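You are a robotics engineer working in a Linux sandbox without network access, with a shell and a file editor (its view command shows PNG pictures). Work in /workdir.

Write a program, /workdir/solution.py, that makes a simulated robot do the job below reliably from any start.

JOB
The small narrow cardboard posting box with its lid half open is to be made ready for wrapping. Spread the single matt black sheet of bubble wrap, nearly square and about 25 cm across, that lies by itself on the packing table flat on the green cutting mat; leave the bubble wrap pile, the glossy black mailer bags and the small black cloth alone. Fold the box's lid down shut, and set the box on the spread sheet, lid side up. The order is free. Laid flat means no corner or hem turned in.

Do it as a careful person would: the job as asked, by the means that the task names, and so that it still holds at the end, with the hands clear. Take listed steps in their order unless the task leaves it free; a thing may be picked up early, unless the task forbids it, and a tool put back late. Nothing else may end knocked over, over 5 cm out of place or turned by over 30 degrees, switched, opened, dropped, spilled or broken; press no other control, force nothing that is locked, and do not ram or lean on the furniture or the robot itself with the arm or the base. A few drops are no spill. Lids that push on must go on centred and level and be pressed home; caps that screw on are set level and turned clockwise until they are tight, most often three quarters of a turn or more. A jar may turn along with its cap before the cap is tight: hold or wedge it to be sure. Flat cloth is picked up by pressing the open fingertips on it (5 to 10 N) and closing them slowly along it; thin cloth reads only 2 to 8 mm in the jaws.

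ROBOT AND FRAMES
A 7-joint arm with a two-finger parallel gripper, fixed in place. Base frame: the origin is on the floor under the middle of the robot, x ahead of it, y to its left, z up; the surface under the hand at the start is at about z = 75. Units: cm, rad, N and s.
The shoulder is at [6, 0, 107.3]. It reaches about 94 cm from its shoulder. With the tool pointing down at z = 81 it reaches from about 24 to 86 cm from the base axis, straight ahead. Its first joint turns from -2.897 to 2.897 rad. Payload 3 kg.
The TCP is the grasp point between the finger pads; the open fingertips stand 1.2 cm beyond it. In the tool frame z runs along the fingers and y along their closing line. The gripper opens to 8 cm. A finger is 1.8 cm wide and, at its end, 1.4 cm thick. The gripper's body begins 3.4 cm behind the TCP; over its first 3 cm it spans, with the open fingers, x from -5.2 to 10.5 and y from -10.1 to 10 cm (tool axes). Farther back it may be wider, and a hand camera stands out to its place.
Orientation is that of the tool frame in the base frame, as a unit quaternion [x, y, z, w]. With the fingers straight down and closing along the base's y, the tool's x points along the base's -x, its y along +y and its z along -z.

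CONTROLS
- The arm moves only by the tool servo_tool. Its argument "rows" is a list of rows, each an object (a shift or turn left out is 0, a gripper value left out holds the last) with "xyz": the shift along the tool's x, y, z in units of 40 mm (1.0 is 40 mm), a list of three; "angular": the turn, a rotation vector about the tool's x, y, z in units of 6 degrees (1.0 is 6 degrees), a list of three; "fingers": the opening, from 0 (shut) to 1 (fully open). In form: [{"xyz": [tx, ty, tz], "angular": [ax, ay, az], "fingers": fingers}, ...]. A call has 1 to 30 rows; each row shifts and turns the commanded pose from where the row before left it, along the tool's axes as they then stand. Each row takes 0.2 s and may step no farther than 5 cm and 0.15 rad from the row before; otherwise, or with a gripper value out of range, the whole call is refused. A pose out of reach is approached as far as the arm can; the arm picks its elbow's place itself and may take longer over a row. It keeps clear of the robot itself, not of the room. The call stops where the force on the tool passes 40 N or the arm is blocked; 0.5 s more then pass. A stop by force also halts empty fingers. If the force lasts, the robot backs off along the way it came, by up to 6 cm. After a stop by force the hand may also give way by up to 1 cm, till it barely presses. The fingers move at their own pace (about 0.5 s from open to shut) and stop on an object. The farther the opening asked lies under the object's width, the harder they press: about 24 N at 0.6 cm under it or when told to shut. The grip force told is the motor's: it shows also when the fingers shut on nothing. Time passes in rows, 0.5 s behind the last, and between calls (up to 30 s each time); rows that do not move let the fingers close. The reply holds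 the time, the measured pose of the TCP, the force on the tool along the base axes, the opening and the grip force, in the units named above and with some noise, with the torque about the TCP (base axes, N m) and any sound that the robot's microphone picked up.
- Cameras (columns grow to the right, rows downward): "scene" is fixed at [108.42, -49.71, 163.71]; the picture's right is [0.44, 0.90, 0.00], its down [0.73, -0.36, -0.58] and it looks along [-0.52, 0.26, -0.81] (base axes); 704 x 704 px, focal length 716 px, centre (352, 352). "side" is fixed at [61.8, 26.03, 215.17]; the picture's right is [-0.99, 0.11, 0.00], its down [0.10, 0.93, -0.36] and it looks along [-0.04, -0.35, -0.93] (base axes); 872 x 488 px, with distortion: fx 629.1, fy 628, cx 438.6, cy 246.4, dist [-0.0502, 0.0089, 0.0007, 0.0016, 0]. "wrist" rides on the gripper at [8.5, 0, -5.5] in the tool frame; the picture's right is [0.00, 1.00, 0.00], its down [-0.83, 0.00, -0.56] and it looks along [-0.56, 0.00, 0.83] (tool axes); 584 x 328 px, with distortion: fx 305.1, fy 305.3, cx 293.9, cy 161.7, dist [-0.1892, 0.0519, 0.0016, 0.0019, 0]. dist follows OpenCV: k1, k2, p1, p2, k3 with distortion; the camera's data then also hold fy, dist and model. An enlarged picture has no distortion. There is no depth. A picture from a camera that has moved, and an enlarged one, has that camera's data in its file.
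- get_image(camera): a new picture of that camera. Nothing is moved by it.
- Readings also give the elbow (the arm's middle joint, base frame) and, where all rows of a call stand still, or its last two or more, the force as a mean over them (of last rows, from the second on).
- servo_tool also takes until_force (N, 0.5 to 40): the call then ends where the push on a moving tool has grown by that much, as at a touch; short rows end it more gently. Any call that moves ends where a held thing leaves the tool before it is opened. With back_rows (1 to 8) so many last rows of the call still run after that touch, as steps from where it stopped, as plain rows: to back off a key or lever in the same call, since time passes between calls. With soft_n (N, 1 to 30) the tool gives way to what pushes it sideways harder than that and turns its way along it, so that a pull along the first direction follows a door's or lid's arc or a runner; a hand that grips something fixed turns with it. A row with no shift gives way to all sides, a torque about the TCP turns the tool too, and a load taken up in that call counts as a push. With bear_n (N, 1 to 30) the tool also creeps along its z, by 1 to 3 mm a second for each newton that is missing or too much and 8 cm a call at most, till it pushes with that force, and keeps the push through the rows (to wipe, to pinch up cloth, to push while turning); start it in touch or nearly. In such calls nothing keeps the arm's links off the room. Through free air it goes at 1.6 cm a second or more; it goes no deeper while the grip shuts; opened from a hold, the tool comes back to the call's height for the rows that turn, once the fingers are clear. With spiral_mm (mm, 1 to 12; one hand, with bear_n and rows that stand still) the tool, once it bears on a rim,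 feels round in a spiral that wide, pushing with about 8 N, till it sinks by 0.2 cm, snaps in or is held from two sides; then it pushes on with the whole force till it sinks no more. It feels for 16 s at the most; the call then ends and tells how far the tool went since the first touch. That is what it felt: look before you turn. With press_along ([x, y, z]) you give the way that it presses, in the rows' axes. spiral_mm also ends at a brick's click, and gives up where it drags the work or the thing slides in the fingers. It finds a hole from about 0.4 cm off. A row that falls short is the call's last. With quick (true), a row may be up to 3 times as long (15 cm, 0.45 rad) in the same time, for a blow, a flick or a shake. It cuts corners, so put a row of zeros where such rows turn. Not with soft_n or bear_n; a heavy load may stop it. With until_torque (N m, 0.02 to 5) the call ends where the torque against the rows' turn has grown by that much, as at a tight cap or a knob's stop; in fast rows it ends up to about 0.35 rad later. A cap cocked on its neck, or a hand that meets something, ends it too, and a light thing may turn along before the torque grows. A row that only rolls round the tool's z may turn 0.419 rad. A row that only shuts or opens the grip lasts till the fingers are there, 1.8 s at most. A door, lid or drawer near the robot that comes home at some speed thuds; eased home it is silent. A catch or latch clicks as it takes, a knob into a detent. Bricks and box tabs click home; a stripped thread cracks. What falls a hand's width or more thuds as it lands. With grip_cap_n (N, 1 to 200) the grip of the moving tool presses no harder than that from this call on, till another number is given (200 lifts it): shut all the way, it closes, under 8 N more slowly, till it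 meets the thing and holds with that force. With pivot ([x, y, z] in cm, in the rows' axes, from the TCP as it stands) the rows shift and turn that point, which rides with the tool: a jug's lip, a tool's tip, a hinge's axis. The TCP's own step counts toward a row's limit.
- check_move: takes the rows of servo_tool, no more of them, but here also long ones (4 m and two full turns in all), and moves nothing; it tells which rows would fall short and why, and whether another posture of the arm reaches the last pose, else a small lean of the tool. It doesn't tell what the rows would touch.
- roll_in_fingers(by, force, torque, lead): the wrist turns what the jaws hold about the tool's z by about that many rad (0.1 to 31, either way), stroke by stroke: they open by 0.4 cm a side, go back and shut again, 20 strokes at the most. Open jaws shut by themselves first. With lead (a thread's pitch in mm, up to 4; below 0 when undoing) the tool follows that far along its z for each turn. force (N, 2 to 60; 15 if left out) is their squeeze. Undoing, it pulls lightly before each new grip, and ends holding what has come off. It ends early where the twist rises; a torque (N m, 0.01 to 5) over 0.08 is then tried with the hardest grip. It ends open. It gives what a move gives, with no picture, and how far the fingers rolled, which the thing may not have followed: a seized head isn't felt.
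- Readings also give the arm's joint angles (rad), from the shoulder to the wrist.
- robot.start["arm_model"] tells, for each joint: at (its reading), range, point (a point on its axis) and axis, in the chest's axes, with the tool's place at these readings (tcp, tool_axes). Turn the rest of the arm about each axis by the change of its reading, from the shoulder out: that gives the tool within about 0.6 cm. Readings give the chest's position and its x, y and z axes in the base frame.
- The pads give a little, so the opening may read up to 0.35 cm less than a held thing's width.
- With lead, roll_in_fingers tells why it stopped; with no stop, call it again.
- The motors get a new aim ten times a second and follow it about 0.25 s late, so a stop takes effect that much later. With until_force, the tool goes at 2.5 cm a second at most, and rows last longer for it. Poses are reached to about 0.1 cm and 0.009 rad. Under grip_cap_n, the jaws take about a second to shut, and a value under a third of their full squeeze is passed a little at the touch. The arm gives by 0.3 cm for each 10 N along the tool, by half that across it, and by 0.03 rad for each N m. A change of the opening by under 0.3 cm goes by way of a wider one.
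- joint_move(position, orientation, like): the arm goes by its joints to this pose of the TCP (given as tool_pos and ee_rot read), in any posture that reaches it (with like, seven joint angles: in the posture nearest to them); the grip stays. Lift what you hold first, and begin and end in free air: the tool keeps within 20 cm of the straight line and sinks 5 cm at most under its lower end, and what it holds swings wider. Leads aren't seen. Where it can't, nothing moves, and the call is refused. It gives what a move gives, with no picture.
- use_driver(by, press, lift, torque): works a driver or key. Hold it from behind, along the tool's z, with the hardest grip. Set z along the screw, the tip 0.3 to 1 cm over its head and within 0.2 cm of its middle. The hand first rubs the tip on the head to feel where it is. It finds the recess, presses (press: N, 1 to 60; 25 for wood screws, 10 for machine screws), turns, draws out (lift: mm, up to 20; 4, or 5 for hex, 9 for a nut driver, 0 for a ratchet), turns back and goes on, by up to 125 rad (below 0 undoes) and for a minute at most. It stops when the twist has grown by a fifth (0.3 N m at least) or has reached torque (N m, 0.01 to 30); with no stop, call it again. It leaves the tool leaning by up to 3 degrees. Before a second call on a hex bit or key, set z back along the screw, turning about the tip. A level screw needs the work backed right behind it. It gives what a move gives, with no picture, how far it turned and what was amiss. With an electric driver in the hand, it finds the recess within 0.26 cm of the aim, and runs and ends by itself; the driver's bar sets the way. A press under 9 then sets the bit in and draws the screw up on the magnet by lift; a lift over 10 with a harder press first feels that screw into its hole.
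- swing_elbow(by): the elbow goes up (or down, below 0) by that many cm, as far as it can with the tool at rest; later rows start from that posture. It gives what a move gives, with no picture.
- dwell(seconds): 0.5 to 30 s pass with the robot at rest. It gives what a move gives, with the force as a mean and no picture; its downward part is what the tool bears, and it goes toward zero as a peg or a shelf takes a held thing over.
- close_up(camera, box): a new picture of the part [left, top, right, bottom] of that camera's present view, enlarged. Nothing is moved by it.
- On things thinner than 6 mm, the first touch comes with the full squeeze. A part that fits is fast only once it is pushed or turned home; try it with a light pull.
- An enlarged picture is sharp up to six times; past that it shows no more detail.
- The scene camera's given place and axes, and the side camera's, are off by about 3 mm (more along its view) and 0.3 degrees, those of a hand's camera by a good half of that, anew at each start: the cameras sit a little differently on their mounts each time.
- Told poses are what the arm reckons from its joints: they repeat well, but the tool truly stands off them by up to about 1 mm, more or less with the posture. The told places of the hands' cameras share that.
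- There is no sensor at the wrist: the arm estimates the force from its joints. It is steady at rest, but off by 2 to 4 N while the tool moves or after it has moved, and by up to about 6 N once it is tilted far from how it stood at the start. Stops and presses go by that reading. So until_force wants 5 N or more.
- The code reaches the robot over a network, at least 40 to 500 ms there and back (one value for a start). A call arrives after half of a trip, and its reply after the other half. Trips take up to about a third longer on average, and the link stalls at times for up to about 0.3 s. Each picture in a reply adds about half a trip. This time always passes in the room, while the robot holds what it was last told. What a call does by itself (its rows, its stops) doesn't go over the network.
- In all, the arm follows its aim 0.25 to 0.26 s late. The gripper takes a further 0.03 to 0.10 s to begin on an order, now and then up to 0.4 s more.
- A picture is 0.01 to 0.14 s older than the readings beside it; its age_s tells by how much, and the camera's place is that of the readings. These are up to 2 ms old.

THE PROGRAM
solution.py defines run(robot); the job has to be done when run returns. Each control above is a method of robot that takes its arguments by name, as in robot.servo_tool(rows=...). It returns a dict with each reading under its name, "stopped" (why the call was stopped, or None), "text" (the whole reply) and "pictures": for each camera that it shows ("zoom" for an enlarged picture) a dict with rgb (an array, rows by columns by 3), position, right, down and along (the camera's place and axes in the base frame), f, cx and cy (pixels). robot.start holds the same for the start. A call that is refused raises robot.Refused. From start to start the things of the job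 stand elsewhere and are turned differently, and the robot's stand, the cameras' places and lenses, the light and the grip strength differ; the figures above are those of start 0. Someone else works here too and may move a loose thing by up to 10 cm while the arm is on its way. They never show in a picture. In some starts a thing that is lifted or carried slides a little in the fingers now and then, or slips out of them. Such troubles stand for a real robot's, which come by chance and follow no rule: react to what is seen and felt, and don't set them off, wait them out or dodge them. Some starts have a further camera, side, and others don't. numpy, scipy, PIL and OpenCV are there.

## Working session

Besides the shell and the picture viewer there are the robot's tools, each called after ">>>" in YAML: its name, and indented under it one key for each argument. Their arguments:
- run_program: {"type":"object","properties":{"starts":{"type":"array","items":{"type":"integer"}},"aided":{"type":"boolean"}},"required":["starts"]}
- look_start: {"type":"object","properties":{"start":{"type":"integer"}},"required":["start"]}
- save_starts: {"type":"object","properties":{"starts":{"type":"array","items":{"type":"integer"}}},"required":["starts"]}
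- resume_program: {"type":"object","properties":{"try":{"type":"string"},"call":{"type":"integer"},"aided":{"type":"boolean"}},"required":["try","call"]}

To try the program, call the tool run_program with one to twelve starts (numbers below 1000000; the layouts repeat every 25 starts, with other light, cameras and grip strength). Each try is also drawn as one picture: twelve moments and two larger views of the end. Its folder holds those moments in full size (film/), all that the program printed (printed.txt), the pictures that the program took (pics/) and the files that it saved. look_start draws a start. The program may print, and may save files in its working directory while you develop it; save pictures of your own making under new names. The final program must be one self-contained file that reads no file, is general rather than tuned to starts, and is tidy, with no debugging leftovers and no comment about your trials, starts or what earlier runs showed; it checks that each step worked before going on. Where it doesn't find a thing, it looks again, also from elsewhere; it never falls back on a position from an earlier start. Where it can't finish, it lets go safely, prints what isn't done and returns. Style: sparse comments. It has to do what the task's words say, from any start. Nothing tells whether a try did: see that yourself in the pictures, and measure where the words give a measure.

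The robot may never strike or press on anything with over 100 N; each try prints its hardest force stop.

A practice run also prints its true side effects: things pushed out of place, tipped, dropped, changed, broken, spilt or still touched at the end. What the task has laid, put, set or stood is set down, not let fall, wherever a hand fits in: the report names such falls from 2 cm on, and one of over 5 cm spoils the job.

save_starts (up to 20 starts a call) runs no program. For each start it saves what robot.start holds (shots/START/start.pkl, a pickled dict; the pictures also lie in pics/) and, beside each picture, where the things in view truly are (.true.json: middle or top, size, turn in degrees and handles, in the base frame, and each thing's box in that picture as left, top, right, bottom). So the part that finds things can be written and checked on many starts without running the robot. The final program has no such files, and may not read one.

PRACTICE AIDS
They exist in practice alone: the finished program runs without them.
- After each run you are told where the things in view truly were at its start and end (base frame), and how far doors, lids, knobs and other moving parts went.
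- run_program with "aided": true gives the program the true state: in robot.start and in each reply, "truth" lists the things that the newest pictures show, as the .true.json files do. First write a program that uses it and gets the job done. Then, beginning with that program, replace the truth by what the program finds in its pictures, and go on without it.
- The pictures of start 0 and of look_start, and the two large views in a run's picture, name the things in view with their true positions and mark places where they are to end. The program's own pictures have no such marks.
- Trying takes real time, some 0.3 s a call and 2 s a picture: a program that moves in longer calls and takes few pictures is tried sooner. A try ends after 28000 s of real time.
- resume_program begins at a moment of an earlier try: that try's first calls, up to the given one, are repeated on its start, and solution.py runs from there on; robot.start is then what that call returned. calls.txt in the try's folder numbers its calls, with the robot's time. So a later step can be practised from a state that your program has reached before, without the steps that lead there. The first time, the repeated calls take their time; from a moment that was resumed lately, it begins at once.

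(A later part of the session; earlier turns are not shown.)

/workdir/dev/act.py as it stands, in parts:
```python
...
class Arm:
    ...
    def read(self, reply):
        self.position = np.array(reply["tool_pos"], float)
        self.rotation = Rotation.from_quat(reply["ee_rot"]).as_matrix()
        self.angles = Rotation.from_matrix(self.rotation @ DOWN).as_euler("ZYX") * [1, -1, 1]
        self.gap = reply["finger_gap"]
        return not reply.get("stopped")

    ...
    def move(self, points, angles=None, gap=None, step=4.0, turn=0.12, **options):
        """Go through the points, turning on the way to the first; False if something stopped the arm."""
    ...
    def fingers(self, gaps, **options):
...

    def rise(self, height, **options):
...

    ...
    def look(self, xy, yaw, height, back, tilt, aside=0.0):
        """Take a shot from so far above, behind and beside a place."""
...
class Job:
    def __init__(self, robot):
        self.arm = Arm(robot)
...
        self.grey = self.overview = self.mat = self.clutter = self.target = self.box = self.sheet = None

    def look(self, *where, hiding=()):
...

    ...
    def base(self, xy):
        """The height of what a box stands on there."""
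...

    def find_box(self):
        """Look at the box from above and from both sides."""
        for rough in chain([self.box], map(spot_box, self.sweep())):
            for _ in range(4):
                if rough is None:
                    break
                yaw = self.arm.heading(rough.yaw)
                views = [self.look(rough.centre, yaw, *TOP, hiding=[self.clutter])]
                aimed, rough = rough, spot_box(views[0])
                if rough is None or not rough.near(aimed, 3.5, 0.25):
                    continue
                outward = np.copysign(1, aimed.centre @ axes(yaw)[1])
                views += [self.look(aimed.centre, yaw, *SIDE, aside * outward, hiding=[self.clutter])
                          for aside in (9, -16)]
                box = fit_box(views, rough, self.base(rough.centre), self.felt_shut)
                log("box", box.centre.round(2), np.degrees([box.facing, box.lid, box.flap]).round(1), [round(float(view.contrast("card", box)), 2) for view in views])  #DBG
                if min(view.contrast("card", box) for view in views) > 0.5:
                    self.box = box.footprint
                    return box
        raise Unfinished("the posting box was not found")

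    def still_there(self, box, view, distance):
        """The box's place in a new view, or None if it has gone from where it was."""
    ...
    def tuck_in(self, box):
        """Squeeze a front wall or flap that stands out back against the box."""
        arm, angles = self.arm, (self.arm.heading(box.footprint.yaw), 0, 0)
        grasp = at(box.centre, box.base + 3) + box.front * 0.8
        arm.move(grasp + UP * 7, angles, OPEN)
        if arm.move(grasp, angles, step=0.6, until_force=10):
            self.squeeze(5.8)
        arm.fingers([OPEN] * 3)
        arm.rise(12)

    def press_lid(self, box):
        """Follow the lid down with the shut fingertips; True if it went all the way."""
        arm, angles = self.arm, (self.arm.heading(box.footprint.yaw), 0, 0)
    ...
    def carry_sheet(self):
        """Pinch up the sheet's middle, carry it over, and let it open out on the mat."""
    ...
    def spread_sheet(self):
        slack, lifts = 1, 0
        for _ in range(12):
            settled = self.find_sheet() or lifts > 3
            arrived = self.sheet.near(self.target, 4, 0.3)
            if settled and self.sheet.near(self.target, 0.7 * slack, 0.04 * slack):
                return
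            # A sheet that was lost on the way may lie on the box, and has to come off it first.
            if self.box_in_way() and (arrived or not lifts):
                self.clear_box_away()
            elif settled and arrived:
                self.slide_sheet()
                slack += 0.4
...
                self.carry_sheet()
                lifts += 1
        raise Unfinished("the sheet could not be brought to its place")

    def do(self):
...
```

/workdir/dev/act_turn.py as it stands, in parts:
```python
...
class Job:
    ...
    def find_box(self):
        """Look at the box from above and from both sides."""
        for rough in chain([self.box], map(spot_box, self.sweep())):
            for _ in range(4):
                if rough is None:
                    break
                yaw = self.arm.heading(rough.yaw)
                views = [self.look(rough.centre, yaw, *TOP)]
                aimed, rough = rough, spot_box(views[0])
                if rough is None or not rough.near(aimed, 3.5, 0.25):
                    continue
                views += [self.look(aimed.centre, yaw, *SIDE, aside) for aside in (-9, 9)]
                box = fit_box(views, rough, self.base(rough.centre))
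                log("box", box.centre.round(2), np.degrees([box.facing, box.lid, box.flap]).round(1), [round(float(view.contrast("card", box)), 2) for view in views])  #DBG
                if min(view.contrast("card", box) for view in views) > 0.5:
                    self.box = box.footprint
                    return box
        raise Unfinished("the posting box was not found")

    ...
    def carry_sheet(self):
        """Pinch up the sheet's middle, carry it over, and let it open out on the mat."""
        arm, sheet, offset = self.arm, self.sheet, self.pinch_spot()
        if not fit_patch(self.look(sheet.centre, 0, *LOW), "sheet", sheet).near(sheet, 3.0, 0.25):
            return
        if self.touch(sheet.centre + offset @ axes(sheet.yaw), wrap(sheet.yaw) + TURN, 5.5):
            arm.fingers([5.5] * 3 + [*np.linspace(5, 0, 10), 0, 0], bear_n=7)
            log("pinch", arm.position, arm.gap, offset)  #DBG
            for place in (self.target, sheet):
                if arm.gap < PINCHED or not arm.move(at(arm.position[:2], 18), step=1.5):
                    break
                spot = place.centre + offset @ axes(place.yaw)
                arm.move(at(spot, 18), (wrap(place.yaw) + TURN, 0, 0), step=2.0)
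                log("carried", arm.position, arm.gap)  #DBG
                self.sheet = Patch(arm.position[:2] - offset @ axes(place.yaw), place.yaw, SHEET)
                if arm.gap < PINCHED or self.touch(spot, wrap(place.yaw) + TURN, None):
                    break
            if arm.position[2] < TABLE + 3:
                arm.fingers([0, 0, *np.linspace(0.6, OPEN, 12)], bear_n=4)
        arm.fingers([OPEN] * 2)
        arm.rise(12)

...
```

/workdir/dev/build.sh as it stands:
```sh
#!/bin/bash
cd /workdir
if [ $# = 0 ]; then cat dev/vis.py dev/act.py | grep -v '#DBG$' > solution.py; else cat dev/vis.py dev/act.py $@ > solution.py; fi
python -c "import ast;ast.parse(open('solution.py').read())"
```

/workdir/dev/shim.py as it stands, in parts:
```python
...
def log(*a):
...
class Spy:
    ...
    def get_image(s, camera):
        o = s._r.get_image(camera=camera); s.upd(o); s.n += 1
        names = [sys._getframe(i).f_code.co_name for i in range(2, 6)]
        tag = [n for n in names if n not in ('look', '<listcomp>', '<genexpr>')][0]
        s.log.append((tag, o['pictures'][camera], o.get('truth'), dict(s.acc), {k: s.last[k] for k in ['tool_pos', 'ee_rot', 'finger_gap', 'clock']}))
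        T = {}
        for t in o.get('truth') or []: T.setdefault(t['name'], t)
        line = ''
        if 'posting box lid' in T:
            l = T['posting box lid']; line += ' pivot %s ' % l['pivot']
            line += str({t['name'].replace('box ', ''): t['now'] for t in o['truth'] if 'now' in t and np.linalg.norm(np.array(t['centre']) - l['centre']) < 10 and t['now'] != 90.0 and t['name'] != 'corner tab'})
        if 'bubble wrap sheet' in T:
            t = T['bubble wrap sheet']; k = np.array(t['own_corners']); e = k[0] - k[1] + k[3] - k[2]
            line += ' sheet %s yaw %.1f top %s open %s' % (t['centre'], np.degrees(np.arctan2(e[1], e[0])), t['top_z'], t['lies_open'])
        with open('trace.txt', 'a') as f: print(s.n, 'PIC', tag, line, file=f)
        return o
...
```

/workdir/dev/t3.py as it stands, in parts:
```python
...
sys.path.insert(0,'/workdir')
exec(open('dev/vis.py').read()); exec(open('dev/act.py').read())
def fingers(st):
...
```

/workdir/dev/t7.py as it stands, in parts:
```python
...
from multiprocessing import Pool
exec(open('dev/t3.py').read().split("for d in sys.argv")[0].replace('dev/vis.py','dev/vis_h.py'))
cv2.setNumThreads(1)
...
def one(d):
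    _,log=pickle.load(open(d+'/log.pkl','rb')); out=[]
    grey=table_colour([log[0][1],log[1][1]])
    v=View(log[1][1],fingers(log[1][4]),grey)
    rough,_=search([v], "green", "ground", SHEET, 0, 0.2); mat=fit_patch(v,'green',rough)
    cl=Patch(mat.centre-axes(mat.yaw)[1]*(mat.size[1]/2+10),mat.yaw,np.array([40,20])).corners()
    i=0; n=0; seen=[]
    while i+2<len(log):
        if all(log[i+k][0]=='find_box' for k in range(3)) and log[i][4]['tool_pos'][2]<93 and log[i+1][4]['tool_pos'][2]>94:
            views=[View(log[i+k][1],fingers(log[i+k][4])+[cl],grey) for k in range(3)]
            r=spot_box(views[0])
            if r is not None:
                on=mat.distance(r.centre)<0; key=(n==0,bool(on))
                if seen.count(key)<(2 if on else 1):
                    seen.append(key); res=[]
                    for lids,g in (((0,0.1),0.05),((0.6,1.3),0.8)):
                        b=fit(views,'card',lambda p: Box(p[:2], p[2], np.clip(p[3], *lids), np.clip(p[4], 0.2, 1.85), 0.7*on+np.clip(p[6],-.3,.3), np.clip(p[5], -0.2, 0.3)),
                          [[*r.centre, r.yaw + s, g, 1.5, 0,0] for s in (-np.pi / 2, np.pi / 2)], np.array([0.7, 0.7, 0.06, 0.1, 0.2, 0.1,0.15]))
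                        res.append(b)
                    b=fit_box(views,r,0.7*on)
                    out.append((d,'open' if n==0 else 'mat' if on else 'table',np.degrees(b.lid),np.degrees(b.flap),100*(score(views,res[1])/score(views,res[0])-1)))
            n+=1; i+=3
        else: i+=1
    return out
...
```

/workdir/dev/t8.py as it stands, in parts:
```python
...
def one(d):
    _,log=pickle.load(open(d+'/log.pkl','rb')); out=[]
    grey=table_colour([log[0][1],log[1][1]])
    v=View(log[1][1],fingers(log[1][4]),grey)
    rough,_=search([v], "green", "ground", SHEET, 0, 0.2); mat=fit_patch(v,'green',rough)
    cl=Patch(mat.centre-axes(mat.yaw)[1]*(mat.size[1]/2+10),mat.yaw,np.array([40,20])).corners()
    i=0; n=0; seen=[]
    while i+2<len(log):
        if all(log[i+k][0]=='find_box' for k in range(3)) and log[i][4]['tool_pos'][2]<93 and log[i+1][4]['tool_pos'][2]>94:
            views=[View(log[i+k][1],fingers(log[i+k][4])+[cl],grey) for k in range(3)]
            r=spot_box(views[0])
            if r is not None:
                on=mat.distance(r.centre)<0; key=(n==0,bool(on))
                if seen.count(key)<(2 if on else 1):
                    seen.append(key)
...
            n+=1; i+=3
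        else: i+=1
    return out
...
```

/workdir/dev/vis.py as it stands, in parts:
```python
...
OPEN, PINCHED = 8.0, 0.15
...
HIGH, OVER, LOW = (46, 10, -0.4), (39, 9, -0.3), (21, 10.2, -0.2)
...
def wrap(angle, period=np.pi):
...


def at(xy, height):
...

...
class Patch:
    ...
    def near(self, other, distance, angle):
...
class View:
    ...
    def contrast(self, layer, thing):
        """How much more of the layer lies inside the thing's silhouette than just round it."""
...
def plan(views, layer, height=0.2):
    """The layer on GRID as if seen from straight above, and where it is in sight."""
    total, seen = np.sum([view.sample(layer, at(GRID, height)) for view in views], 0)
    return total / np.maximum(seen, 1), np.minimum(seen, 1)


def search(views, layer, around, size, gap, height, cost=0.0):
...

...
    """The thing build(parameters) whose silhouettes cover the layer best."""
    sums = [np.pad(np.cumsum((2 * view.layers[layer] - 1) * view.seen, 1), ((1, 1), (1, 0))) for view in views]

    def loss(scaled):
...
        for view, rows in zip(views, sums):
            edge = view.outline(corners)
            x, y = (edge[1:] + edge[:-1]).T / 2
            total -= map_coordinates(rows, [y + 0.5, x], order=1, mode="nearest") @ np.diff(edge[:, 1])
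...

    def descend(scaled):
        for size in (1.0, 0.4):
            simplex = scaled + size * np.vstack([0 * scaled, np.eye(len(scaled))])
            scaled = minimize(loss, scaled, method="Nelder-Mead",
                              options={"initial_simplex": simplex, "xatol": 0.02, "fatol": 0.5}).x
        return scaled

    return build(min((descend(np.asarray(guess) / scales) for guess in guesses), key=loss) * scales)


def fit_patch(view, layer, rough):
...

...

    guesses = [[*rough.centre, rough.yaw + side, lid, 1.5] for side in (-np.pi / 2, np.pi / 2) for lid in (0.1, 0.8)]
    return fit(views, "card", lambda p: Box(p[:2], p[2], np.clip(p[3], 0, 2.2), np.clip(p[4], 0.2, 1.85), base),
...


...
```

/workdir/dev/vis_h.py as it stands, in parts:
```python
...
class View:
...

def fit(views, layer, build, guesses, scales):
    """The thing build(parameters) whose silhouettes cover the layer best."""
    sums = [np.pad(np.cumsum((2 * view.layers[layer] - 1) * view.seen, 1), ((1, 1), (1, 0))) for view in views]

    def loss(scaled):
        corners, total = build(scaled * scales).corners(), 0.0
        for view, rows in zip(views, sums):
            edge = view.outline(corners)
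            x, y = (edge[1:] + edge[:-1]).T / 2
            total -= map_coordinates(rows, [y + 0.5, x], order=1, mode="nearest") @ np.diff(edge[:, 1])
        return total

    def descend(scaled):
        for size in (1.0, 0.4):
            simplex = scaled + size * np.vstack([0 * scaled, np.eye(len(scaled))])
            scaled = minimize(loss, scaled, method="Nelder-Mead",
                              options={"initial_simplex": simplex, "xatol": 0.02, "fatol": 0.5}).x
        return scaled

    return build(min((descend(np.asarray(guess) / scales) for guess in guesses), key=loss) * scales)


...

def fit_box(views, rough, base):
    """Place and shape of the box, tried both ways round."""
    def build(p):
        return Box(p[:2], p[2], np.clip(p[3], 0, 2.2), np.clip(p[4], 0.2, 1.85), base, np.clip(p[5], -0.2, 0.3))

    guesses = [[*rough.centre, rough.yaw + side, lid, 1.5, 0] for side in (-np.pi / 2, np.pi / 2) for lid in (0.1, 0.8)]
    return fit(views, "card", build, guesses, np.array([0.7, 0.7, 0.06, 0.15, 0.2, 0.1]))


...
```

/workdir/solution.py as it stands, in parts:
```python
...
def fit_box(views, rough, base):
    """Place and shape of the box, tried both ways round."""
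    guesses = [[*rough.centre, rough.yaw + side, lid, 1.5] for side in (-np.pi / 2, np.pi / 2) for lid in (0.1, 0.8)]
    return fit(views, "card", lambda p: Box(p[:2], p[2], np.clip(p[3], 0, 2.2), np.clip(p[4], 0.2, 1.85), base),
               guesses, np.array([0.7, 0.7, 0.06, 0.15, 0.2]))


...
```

```bash
cd /workdir && python - <<'EOF'
def sub(s, a, b):
    assert s.count(a) == 1, (s.count(a), a)
    return s.replace(a, b)
v=open('dev/vis.py').read()
v=sub(v,'''def fit(views, layer, build, guesses, scales):''','''def fit(views, layer, build, guesses, scales, likely=lambda thing: 1.0):''')
v=sub(v,'''        corners, total = build(scaled * scales).corners(), 0.0
''','''        thing = build(scaled * scales)
        corners, total = thing.corners(), 0.0
''')
v=sub(v,'''        return total

''','''        return total * likely(thing)

''')
v=sub(v,'''def fit_box(views, rough, base):
    """Place and shape of the box, tried both ways round."""
''','''def fit_box(views, rough, base, felt_shut):
    """Place and shape of the box, tried both ways round; a lid that was felt shut must clearly look open."""
    def likely(box):
        return 1 - 0.03 * felt_shut * (box.lid + max(np.pi / 2 - box.flap, 0))

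''')
v=sub(v,'''guesses, np.array([0.7, 0.7, 0.06, 0.15, 0.2]))''','''guesses, np.array([0.7, 0.7, 0.06, 0.15, 0.2]), likely)''')
open('dev/vis.py','w').write(v)
s=open('dev/act.py').read()
s=sub(s,"self.lid_shut = self.sheet_spread = self.box_placed = False","self.felt_shut = self.lid_shut = self.sheet_spread = self.box_placed = False")
s=sub(s,"fit_box(views, rough, self.base(rough.centre))","fit_box(views, rough, self.base(rough.centre), self.felt_shut)")
s=sub(s,'''        arm.rise(12)
        return touched and height < 5.35
''','''        arm.rise(12)
        self.felt_shut = bool(touched and height < 5.35)
        return self.felt_shut
''')
s=sub(s,'''        if not fit_patch(self.look(sheet.centre, 0, *LOW), "sheet", sheet).near(sheet, 3.0, 0.25):
            return
''','')
s=sub(s,'''            else:
                self.carry_sheet()
                lifts += 1
''','''            elif lifts or fit_patch(self.look(self.sheet.centre, 0, *LOW), "sheet", self.sheet).near(self.sheet, 2, 0.2):
                self.carry_sheet()
                lifts += 1
''')
open('dev/act.py','w').write(s)
t=open('dev/t7.py').read()
t=t.replace("dev/vis_h.py","dev/vis.py")
a=t.index("; res=[]"); b=t.index("            n+=1")
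t=t[:a]+"""
                    b=fit_box(views,r,0.55*on,True)
                    out.append((d,'open' if n==0 else 'mat' if on else 'table',np.degrees(b.lid),np.degrees(b.flap),min(float(w.contrast('card',b)) for w in views)))
"""+t[b:]
t=t.replace("%+.1f%%","%.2f")
open('dev/t8.py','w').write(t)
EOF
python dev/t8.py runs/021_start* runs/022_start*
```

```text
open 21_15:44/91/0.87 21_17:41/94/0.87 21_5:45/84/0.86 21_9:44/91/0.90 22_1:41/90/0.83 22_17:24/90/0.83 22_5:46/84/0.87 22_6:48/83/0.78
table 21_15:0/105/0.87 21_17:0/105/0.83 21_5:11/105/0.90 21_9:0/104/0.91 22_1:2/105/0.90 22_17:0/105/0.88 22_5:14/87/0.91 22_6:10/95/0.89
mat 21_15:0/105/0.87 21_15:0/105/0.89 21_17:0/96/0.80 21_17:0/105/0.78 21_5:15/89/0.77 21_5:13/105/0.80 21_9:2/105/0.84 21_9:0/100/0.85 22_1:5/105/0.74 22_1:6/105/0.79 22_17:0/105/0.75 22_17:0/93/0.77 22_5:14/86/0.74 22_5:14/86/0.79 22_6:10/84/0.81 22_6:9/83/0.79
```

```bash
cd /workdir && python - <<'EOF'
def sub(s, a, b):
    assert s.count(a) == 1, (s.count(a), a)
    return s.replace(a, b)
s=open('dev/act.py').read()
s=sub(s,'''                if min(view.contrast("card", box) for view in views) > 0.5:
                    self.box = box.footprint
''','''                if all(self.still_there(box, view, 1.2) for view in views):
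                    self.box = box.footprint
''')
open('dev/act.py','w').write(s)
EOF
cat > dev/fault_move.py <<'EOF'


def _shove(s, what):
    arm = Arm.__new__(Arm); arm.robot = s._r; arm.favoured = 0; arm.read(s.last)
    home, ang, gap = arm.position.copy(), arm.angles.copy(), arm.gap
    arm.rise(14)
    if what == 'box':
        l = s.acc['posting box lid']; d = np.array(l['axis'][:2]); c = (np.array(l['centre'][:2]) + 0)
        goal = np.array([70, 6]); d = d * (1 if d @ (goal - c) > 0 else -1)
        yaw = wrap(np.arctan2(d[1], d[0]) + np.pi / 2)
        arm.move(at(c - d * 11, 14), (yaw, 0, 0), 1.5); arm.move(at(c - d * 11, 2.0), step=2)
        arm.move(at(c - d * 2.5, 2.0), step=1); arm.move(at(c - d * 4, 2.0), step=1)
    else:
        c = np.array(s.acc['bubble wrap sheet']['centre'][:2]); d = np.array([-3, 3]) if c[0] < 60 else np.array([4.5, 2.5])
        arm.move(at(c, 14), (-1.5, 0, 0), OPEN); arm.move(at(c, 2.6), step=2); arm.move(at(c, .8), step=.3, until_force=5.5)
        arm.move(np.append(c + d, arm.position[2]), (-1.5 + 0.25, 0, 0), step=.4, turn=.03, bear_n=5)
    arm.rise(16)
    arm.move([home[0], home[1], max(home[2], 91)], ang, gap); arm.move(home, ang); arm.fingers([gap] * 2)
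    log('FAULT moved', what)
_pic = Spy.get_image
def get_image(s, camera):
    names = [sys._getframe(i).f_code.co_name for i in range(2, 6)]
    tag = [n for n in names if n not in ('look', '<listcomp>', '<genexpr>')][0]
    cnt = s.__dict__.setdefault('cnt', {}); cnt[tag] = cnt.get(tag, 0) + 1
    if 'plan' not in s.__dict__ and 'posting box lid' in s.acc:
        s.plan = PLANS[int(s.acc['posting box lid']['centre'][0] > 66)]
    plan = s.__dict__.get('plan', {})
    if (tag, cnt[tag], 'before') in plan: _shove(s, plan[tag, cnt[tag], 'before'])
    o = _pic(s, camera)
    if (tag, cnt[tag], 'after') in plan: _shove(s, plan[tag, cnt[tag], 'after'])
    return o
PLANS = [{('find_box', 3, 'before'): 'box', ('spread_sheet', 1, 'before'): 'sheet', ('carry_box', 1, 'before'): 'box'},
         {('fold_flap', 1, 'before'): 'box', ('carry_box', 1, 'after'): 'box', ('carry_box', 2, 'before'): 'sheet'}]
Spy.get_image = get_image
EOF
sed -i "s/if n not in ('look', '<listcomp>', '<genexpr>')\]/if n not in ('look', '<listcomp>', '<genexpr>', 'shot')]/; s/names = \[sys._getframe(i).f_code.co_name for i in range(2, 6)\]/names = [sys._getframe(i).f_code.co_name for i in range(2, 7)]/" dev/shim.py
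dev/build.sh dev/shim.py dev/fault_move.py
```

```text
(no output)
```

>>> run_program:
  starts: [9,3,1,2]
  aided: true

```text
start 9: the program ran to its end; ended at 555 s after 369 calls; force stops 0; side effects: none; picture: runs/023_start9/film.png
truly, at the start (base frame, cm): bubble wrap sheet middle [41.0, 11.0, 75.2], its own corners [[53.7, 22.0, 75.2], [28.7, 22.5, 75.2], [28.3, 0.0, 75.2], [53.3, -0.5, 75.2]], 100% lying open; cutting mat top [77.0, -22.0, 75.2], turned 180.0 degrees; posting box lid middle [63.8, -1.0, 80.7], turned to 45.6 degrees (shut 90.0, open 0.0); posting box middle [63.4, -1.8, 75.1], turned -114.0 degrees; lid ear middle [56.1, 1.3, 79.4], turned to 90.0 degrees (shut 0.0, open 90.0); corner tab middle [56.5, 2.7, 76.9], turned to 90.0 degrees (shut 0.0, open 90.0); box near end wall middle [55.7, 1.5, 76.6], turned to 90.0 degrees (shut 0.0, open 90.0); corner tab middle [55.4, 0.2, 76.9], turned to 90.0 degrees (shut 0.0, open 90.0); tuck flap middle [62.6, -3.6, 81.7], turned to 90.0 degrees (shut 0.0, open 105.0); box back wall middle [64.6, 0.9, 76.9], turned to 90.0 degrees (shut 0.0, open 90.0)
truly, at the end (base frame, cm): bubble wrap sheet middle [75.3, -22.0, 75.5], its own corners [[87.5, -10.5, 75.4], [62.5, -11.0, 75.4], [63.0, -33.5, 75.4], [88.0, -32.9, 75.4]], 100% lying open; cutting mat top [77.0, -22.1, 75.2], turned 180.0 degrees; posting box lid middle [74.4, -21.8, 79.4], turned to 89.9 degrees (shut 90.0, open 0.0); tuck flap middle [70.3, -21.9, 78.9], turned to 16.6 degrees (shut 0.0, open 105.0); box front wall middle [71.4, -21.9, 77.4], turned to 89.9 degrees (shut 0.0, open 90.0); box back wall middle [77.3, -21.8, 77.7], turned to 90.0 degrees (shut 0.0, open 90.0); box near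 end wall middle [74.2, -13.5, 77.3], turned to 90.0 degrees (shut 0.0, open 90.0); cutting mat middle [73.5, -26.0, 75.1], turned 180.0 degrees; grey rectangular glasses middle [73.1, -36.8, 76.8], turned -180.0 degrees; right temple arm middle [73.7, -37.3, 76.3], turned to 87.6 degrees (shut 88.0, open 0.0); left temple arm middle [72.7, -37.3, 75.7], turned to 85.0 degrees (shut 85.0, open 0.0); right stock box flap middle [64.0, -46.7, 84.1], turned to -3.0 degrees (shut 90.0, open 0.0); third stock box flap middle [80.3, -47.1, 83.6], turned to 2.1 degrees (shut 90.0, open 0.0); narrow black sunglasses middle [73.1, -41.0, 76.8], turned -180.0 degrees; right temple arm middle [73.7, -41.5, 76.2], turned to 87.6 degrees (shut 88.0, open 0.0); second stock box flap middle [82.5, -48.0, 83.4], turned to 0.1 degrees (shut 90.0, open 0.0)
truly, parts that move: posting box lid turns from 90 (shut) to 0 (open) degrees: 45.6 at the start, 45.6 to 90 on the way, 89.9 at the end; lid ear turns from 0 (shut) to 90 (open) degrees: 90 at the start, 90 to 90 on the way, 90 at the end; corner tab turns from 0 (shut) to 90 (open) degrees: 90 at the start, 90 to 90 on the way, 90 at the end; box near end wall turns from 0 (shut) to 90 (open) degrees: 90 at the start, 90 to 90 on the way, 90 at the end; corner tab turns from 0 (shut) to 90 (open) degrees: 90 at the start, 90 to 90 on the way, 90 at the end; tuck flap turns from 0 (shut) to 105 (open) degrees: 90 at the start, 15 to 90 on the way, 16.6 at the end; box back wall turns from 0 (shut) to 90 (open) degrees: 90 at the start, 89.7 to 90 on the way, 90 at the end; box front wall turns from 0 (shut) to 90 (open) degrees: 90 at the start, 89.6 to 90 on the way, 89.9 at the end
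Not done: the lid is not shut

start 3: the program ran to its end; ended at 24 s after 17 calls; force stops 0; side effects: none; picture: runs/023_start3/film.png
truly, at the start (base frame, cm): bubble wrap sheet middle [41.0, 11.0, 75.2], its own corners [[53.7, 22.0, 75.2], [28.7, 22.5, 75.2], [28.3, 0.0, 75.2], [53.3, -0.5, 75.2]], 100% lying open; cutting mat top [77.0, -22.0, 75.2], turned -180.0 degrees; posting box lid middle [64.7, 0.5, 80.7], turned to 45.6 degrees (shut 90.0, open 0.0); posting box middle [65.1, -0.4, 75.1], turned -67.0 degrees; lid ear middle [57.8, -3.6, 79.4], turned to 90.0 degrees (shut 0.0, open 90.0); corner tab middle [57.0, -2.3, 76.9], turned to 90.0 degrees (shut 0.0, open 90.0); corner tab middle [58.1, -4.9, 76.9], turned to 90.0 degrees (shut 0.0, open 90.0); box near end wall middle [57.4, -3.7, 76.6], turned to 90.0 degrees (shut 0.0, open 90.0); tuck flap middle [65.9, -2.2, 81.7], turned to 90.0 degrees (shut 0.0, open 105.0); clear plastic bag middle [48.5, -21.3, 75.8], its own corners [[50.9, -10.3, 75.9], [42.0, -12.3, 76.2], [46.2, -32.7, 75.3], [55.2, -30.9, 75.9]], 100% lying open; clear plastic bag middle [48.7, -21.5, 75.5], its own corners [[49.2, -10.4, 75.4], [40.8, -13.8, 76.4], [48.2, -33.2, 75.3], [56.8, -30.0, 75.9]], 100% lying open; clear plastic bag middle [51.3, -21.1, 75.3], its own corners [[54.8, -10.5, 75.5], [45.7, -11.4, 75.1], [47.8, -32.3, 75.1], [57.0, -31.4, 75.5]], 100% lying open; clear plastic bag middle [48.2, -25.0, 76.1], its own corners [[47.5, -13.9, 76.1], [39.5, -18.2, 76.5], [49.1, -36.7, 76.1], [57.2, -32.5, 76.2]], 100% lying open; black mailer pile middle [35.5, -21.0, 75.8], turned 173.0 degrees; black mailer bag middle [29.7, -21.0, 77.0], its own corners [[39.4, -6.8, 77.0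], [25.2, -4.4, 77.1], [19.8, -35.9, 77.0], [34.1, -38.4, 77.1]], 100% lying open; black mailer bag middle [29.7, -20.6, 76.7], its own corners [[38.8, -6.0, 76.7], [24.4, -4.3, 76.7], [20.6, -36.0, 76.7], [35.0, -37.8, 76.8]], 100% lying open
truly, at the end (base frame, cm): bubble wrap sheet middle [41.0, 11.0, 75.2], its own corners [[53.7, 22.0, 75.2], [28.7, 22.5, 75.2], [28.3, 0.0, 75.2], [53.3, -0.5, 75.2]], 100% lying open; cutting mat top [77.0, -22.0, 75.2], turned -180.0 degrees; posting box lid middle [73.5, 3.3, 79.3], turned to 78.2 degrees (shut 90.0, open 0.0); corner tab middle [66.5, -1.1, 76.9], turned to 90.0 degrees (shut 0.0, open 90.0); box near end wall middle [65.7, 0.1, 76.6], turned to 90.0 degrees (shut 0.0, open 90.0); tuck flap middle [74.7, 0.2, 78.6], turned to 78.7 degrees (shut 0.0, open 105.0); box back wall middle [72.5, 5.9, 76.9], turned to 90.0 degrees (shut 0.0, open 90.0); box front wall middle [74.6, 0.4, 76.8], turned to 90.0 degrees (shut 0.0, open 90.0); corner tab middle [81.7, 4.8, 76.9], turned to 90.0 degrees (shut 0.0, open 90.0); box far end wall middle [81.4, 6.2, 76.6], turned to 90.0 degrees (shut 0.0, open 90.0); clear plastic bag middle [51.3, -21.1, 75.3], its own corners [[54.8, -10.5, 75.5], [45.7, -11.4, 75.1], [47.8, -32.3, 75.1], [57.0, -31.4, 75.5]], 100% lying open; clear plastic bag middle [48.5, -21.3, 75.8], its own corners [[50.9, -10.3, 75.9], [42.0, -12.3, 76.2], [46.2, -32.7, 75.3], [55.2, -30.9, 75.9]], 100% lying open; clear plastic bag middle [48.7, -21.5, 75.5], its own corners [[49.2, -10.4, 75.4], [40.8, -13.8, 76.4], [48.2, -33.2, 75.3], [56.8, -30.0, 75.9]], 100% lying open; clear plastic bag middle [48.2, -25.0, 76.1], its own corners [[47.5, -13.9, 76.1], [39.5, -18.2, 76.5], [49.1, -36.7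, 76.1], [57.2, -32.5, 76.2]], 100% lying open; cutting mat middle [73.5, -25.9, 75.1], turned -180.0 degrees; black mailer pile middle [35.5, -21.0, 75.8], turned 173.0 degrees
truly, parts that move: posting box lid turns from 90 (shut) to 0 (open) degrees: 45.6 at the start, 45.6 to 78.2 on the way, 78.2 at the end; lid ear turns from 0 (shut) to 90 (open) degrees: 90 at the start, 90 to 90 on the way, 90 at the end; corner tab turns from 0 (shut) to 90 (open) degrees: 90 at the start, 90 to 90 on the way, 90 at the end; corner tab turns from 0 (shut) to 90 (open) degrees: 90 at the start, 90 to 90 on the way, 90 at the end; box near end wall turns from 0 (shut) to 90 (open) degrees: 90 at the start, 90 to 90 on the way, 90 at the end; tuck flap turns from 0 (shut) to 105 (open) degrees: 90 at the start, 78.7 to 90 on the way, 78.7 at the end; box back wall turns from 0 (shut) to 90 (open) degrees: 90 at the start, 90 to 90 on the way, 90 at the end; lid ear turns from 0 (shut) to 90 (open) degrees: 90 at the start, 90 to 90 on the way, 90 at the end
Stopped: 1.00125 is not a number from 0 to 1
Not done: the lid is not shut
Not done: the sheet is not spread on the mat
Not done: the box is not on the sheet

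start 1: the program ran to its end; ended at 448 s after 284 calls; force stops 2, the hardest at 52 N; side effects: mat was pushed out of place; box c was pushed out of place; box d was pushed out of place; bag was pushed out of place; bag was pushed out of place; picture: runs/023_start1/film.png
truly, at the start (base frame, cm): bubble wrap sheet middle [41.0, 11.0, 75.2], its own corners [[53.7, 22.0, 75.2], [28.7, 22.5, 75.2], [28.3, 0.0, 75.2], [53.3, -0.5, 75.2]], 100% lying open; cutting mat top [77.0, -22.0, 75.2], turned -180.0 degrees; posting box lid middle [68.6, -1.2, 80.7], turned to 45.6 degrees (shut 90.0, open 0.0); posting box middle [68.7, -2.1, 75.1], turned -83.0 degrees; black mailer bag middle [29.7, -21.0, 77.0], its own corners [[39.4, -6.8, 77.0], [25.2, -4.4, 77.1], [19.8, -35.9, 77.0], [34.1, -38.4, 77.1]], 100% lying open; black mailer bag middle [29.7, -20.6, 76.7], its own corners [[38.8, -6.0, 76.7], [24.4, -4.3, 76.7], [20.6, -36.0, 76.7], [35.0, -37.8, 76.8]], 100% lying open; black mailer pile middle [35.5, -21.0, 75.8], turned 173.0 degrees; clear plastic bag middle [48.2, -25.0, 76.1], its own corners [[47.5, -13.9, 76.1], [39.5, -18.2, 76.5], [49.1, -36.7, 76.1], [57.2, -32.5, 76.2]], 100% lying open; clear plastic bag middle [48.5, -21.3, 75.8], its own corners [[50.9, -10.3, 75.9], [42.0, -12.3, 76.2], [46.2, -32.7, 75.3], [55.2, -30.9, 75.9]], 100% lying open; clear plastic bag middle [48.7, -21.5, 75.5], its own corners [[49.2, -10.4, 75.4], [40.8, -13.8, 76.4], [48.2, -33.2, 75.3], [56.8, -30.0, 75.9]], 100% lying open; clear plastic bag middle [51.3, -21.1, 75.3], its own corners [[54.8, -10.5, 75.5], [45.7, -11.4, 75.1], [47.8, -32.3, 75.1], [57.0, -31.4, 75.5]], 100% lying open; brown rectangular glasses middle [55.8,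 -36.8, 76.8], turned -180.0 degrees; right temple arm middle [56.4, -37.3, 76.3], turned to 87.7 degrees (shut 88.0, open 0.0); left temple arm middle [55.4, -37.3, 75.7], turned to 85.0 degrees (shut 85.0, open 0.0); pink square glasses middle [55.8, -41.5, 76.8], turned -180.0 degrees; right temple arm middle [56.4, -42.3, 76.2], turned to 87.7 degrees (shut 88.0, open 0.0)
truly, at the end (base frame, cm): bubble wrap sheet middle [69.2, -28.7, 78.5], its own corners [[81.3, -19.9, 83.2], [58.0, -16.7, 75.7], [57.0, -39.2, 75.4], [81.7, -39.4, 78.2]], 92% lying open; cutting mat top [73.6, -32.6, 75.2], turned -178.0 degrees; posting box lid middle [76.2, -21.6, 79.8], turned to 72.1 degrees (shut 90.0, open 0.0); posting box middle [76.0, -21.6, 75.3], turned -179.0 degrees
truly, parts that move: posting box lid turns from 90 (shut) to 0 (open) degrees: 45.6 at the start, 45.6 to 90 on the way, 72.1 at the end; right temple arm turns from 88 (shut) to 0 (open) degrees: 87.7 at the start, 87.7 to 87.7 on the way, 87.7 at the end; left temple arm turns from 85 (shut) to 0 (open) degrees: 85 at the start, 85 to 85 on the way, 85 at the end; right temple arm turns from 88 (shut) to 0 (open) degrees: 87.7 at the start, 87.7 to 87.7 on the way, 87.7 at the end; lid ear turns from 0 (shut) to 90 (open) degrees: 90 at the start, 90 to 90 on the way, 90 at the end; corner tab turns from 0 (shut) to 90 (open) degrees: 90 at the start, 90 to 90 on the way, 90 at the end; box near end wall turns from 0 (shut) to 90 (open) degrees: 90 at the start, 90 to 90 on the way, 90 at the end; corner tab turns from 0 (shut) to 90 (open) degrees: 90 at the start, 90 to 90 on the way, 90 at the end
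Stopped: the posting box was not found
Not done: the lid is not shut
Not done: the sheet is not spread on the mat
Not done: the box is not on the sheet

start 2: the program ran to its end; ended at 36 s after 20 calls; force stops 0; side effects: none; picture: runs/023_start2/film.png
truly, at the start (base frame, cm): bubble wrap sheet middle [41.0, 16.0, 75.2], its own corners [[53.7, 27.0, 75.2], [28.7, 27.5, 75.2], [28.3, 5.0, 75.2], [53.3, 4.5, 75.2]], 100% lying open; cutting mat top [77.0, -17.0, 75.2], turned -180.0 degrees; posting box lid middle [70.1, 3.0, 80.7], turned to 45.6 degrees (shut 90.0, open 0.0); posting box middle [70.3, 2.1, 75.1], turned -76.0 degrees; clear plastic bag middle [48.5, -16.3, 75.8], its own corners [[50.9, -5.3, 75.9], [42.0, -7.3, 76.2], [46.2, -27.7, 75.3], [55.2, -25.9, 75.9]], 100% lying open; clear plastic bag middle [48.7, -16.5, 75.5], its own corners [[49.2, -5.4, 75.4], [40.8, -8.8, 76.4], [48.2, -28.2, 75.3], [56.8, -25.0, 75.9]], 100% lying open; clear plastic bag middle [48.2, -20.0, 76.1], its own corners [[47.5, -8.9, 76.1], [39.5, -13.2, 76.5], [49.1, -31.7, 76.1], [57.2, -27.5, 76.2]], 100% lying open; clear plastic bag middle [51.3, -16.1, 75.3], its own corners [[54.8, -5.5, 75.5], [45.7, -6.4, 75.1], [47.8, -27.3, 75.1], [57.0, -26.4, 75.5]], 100% lying open; black mailer bag middle [29.7, -16.0, 77.0], its own corners [[39.4, -1.8, 77.0], [25.2, 0.6, 77.1], [19.8, -30.9, 77.0], [34.1, -33.4, 77.1]], 100% lying open; black mailer pile middle [35.5, -16.0, 75.8], turned 173.0 degrees; black mailer bag middle [29.7, -15.6, 76.7], its own corners [[38.8, -1.0, 76.7], [24.4, 0.7, 76.7], [20.6, -31.0, 76.7], [35.0, -32.8, 76.8]], 100% lying open; lid ear middle [62.7, 0.1, 79.4], turned to 90.0 degrees (shut 0.0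, open 90.0); corner tab middle [62.7, -1.2, 76.9], turned to 90.0 degrees (shut 0.0, open 90.0); box near end wall middle [62.2, 0.1, 76.6], turned to 90.0 degrees (shut 0.0, open 90.0); corner tab middle [62.1, 1.5, 76.9], turned to 90.0 degrees (shut 0.0, open 90.0); tuck flap middle [70.8, 0.2, 81.7], turned to 90.0 degrees (shut 0.0, open 105.0)
truly, at the end (base frame, cm): bubble wrap sheet middle [41.0, 16.0, 75.2], its own corners [[53.7, 27.0, 75.2], [28.7, 27.5, 75.2], [28.3, 5.0, 75.2], [53.3, 4.5, 75.2]], 100% lying open; cutting mat top [77.0, -17.0, 75.2], turned -180.0 degrees; posting box lid middle [79.2, 4.4, 79.2], turned to 79.7 degrees (shut 90.0, open 0.0); posting box middle [79.3, 4.3, 75.1], turned -77.0 degrees; corner tab middle [71.6, 1.1, 76.9], turned to 90.0 degrees (shut 0.0, open 90.0); box near end wall middle [71.1, 2.4, 76.6], turned to 90.0 degrees (shut 0.0, open 90.0); tuck flap middle [80.0, 1.2, 78.5], turned to 75.9 degrees (shut 0.0, open 105.0); box back wall middle [78.6, 7.1, 76.9], turned to 90.0 degrees (shut 0.0, open 90.0); box front wall middle [79.9, 1.4, 76.8], turned to 90.0 degrees (shut 0.0, open 90.0); box far end wall middle [87.5, 6.1, 76.6], turned to 90.0 degrees (shut 0.0, open 90.0); clear plastic bag middle [51.3, -16.1, 75.3], its own corners [[54.8, -5.5, 75.5], [45.7, -6.4, 75.1], [47.8, -27.3, 75.1], [57.0, -26.4, 75.5]], 100% lying open; cutting mat middle [73.5, -20.9, 75.1], turned -180.0 degrees; clear plastic bag middle [48.5, -16.3, 75.8], its own corners [[50.9, -5.3, 75.9], [42.0, -7.3, 76.2], [46.2, -27.7, 75.3], [55.2, -25.9, 75.9]], 100% lying open; clear plastic bag middle [48.7, -16.5, 75.5], its own corners [[49.2, -5.4, 75.4], [40.8, -8.8, 76.4], [48.2, -28.2, 75.3], [56.8, -25.0, 75.9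]], 100% lying open; clear plastic bag middle [48.2, -20.0, 76.1], its own corners [[47.5, -8.9, 76.1], [39.5, -13.2, 76.5], [49.1, -31.7, 76.1], [57.2, -27.5, 76.2]], 100% lying open; grey rectangular glasses middle [73.1, -31.8, 76.8], turned -180.0 degrees
truly, parts that move: posting box lid turns from 90 (shut) to 0 (open) degrees: 45.6 at the start, 45.6 to 79.7 on the way, 79.7 at the end; lid ear turns from 0 (shut) to 90 (open) degrees: 90 at the start, 90 to 90 on the way, 90 at the end; corner tab turns from 0 (shut) to 90 (open) degrees: 90 at the start, 90 to 90 on the way, 90 at the end; box near end wall turns from 0 (shut) to 90 (open) degrees: 90 at the start, 90 to 90 on the way, 90 at the end; corner tab turns from 0 (shut) to 90 (open) degrees: 90 at the start, 90 to 90 on the way, 90 at the end; tuck flap turns from 0 (shut) to 105 (open) degrees: 90 at the start, 75.9 to 90 on the way, 75.9 at the end; lid ear turns from 0 (shut) to 90 (open) degrees: 90 at the start, 90 to 90 on the way, 90 at the end; box front wall turns from 0 (shut) to 90 (open) degrees: 90 at the start, 90 to 90 on the way, 90 at the end
Stopped: 1.00125 is not a number from 0 to 1
Not done: the lid is not shut
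Not done: the sheet is not spread on the mat
Not done: the box is not on the sheet
```

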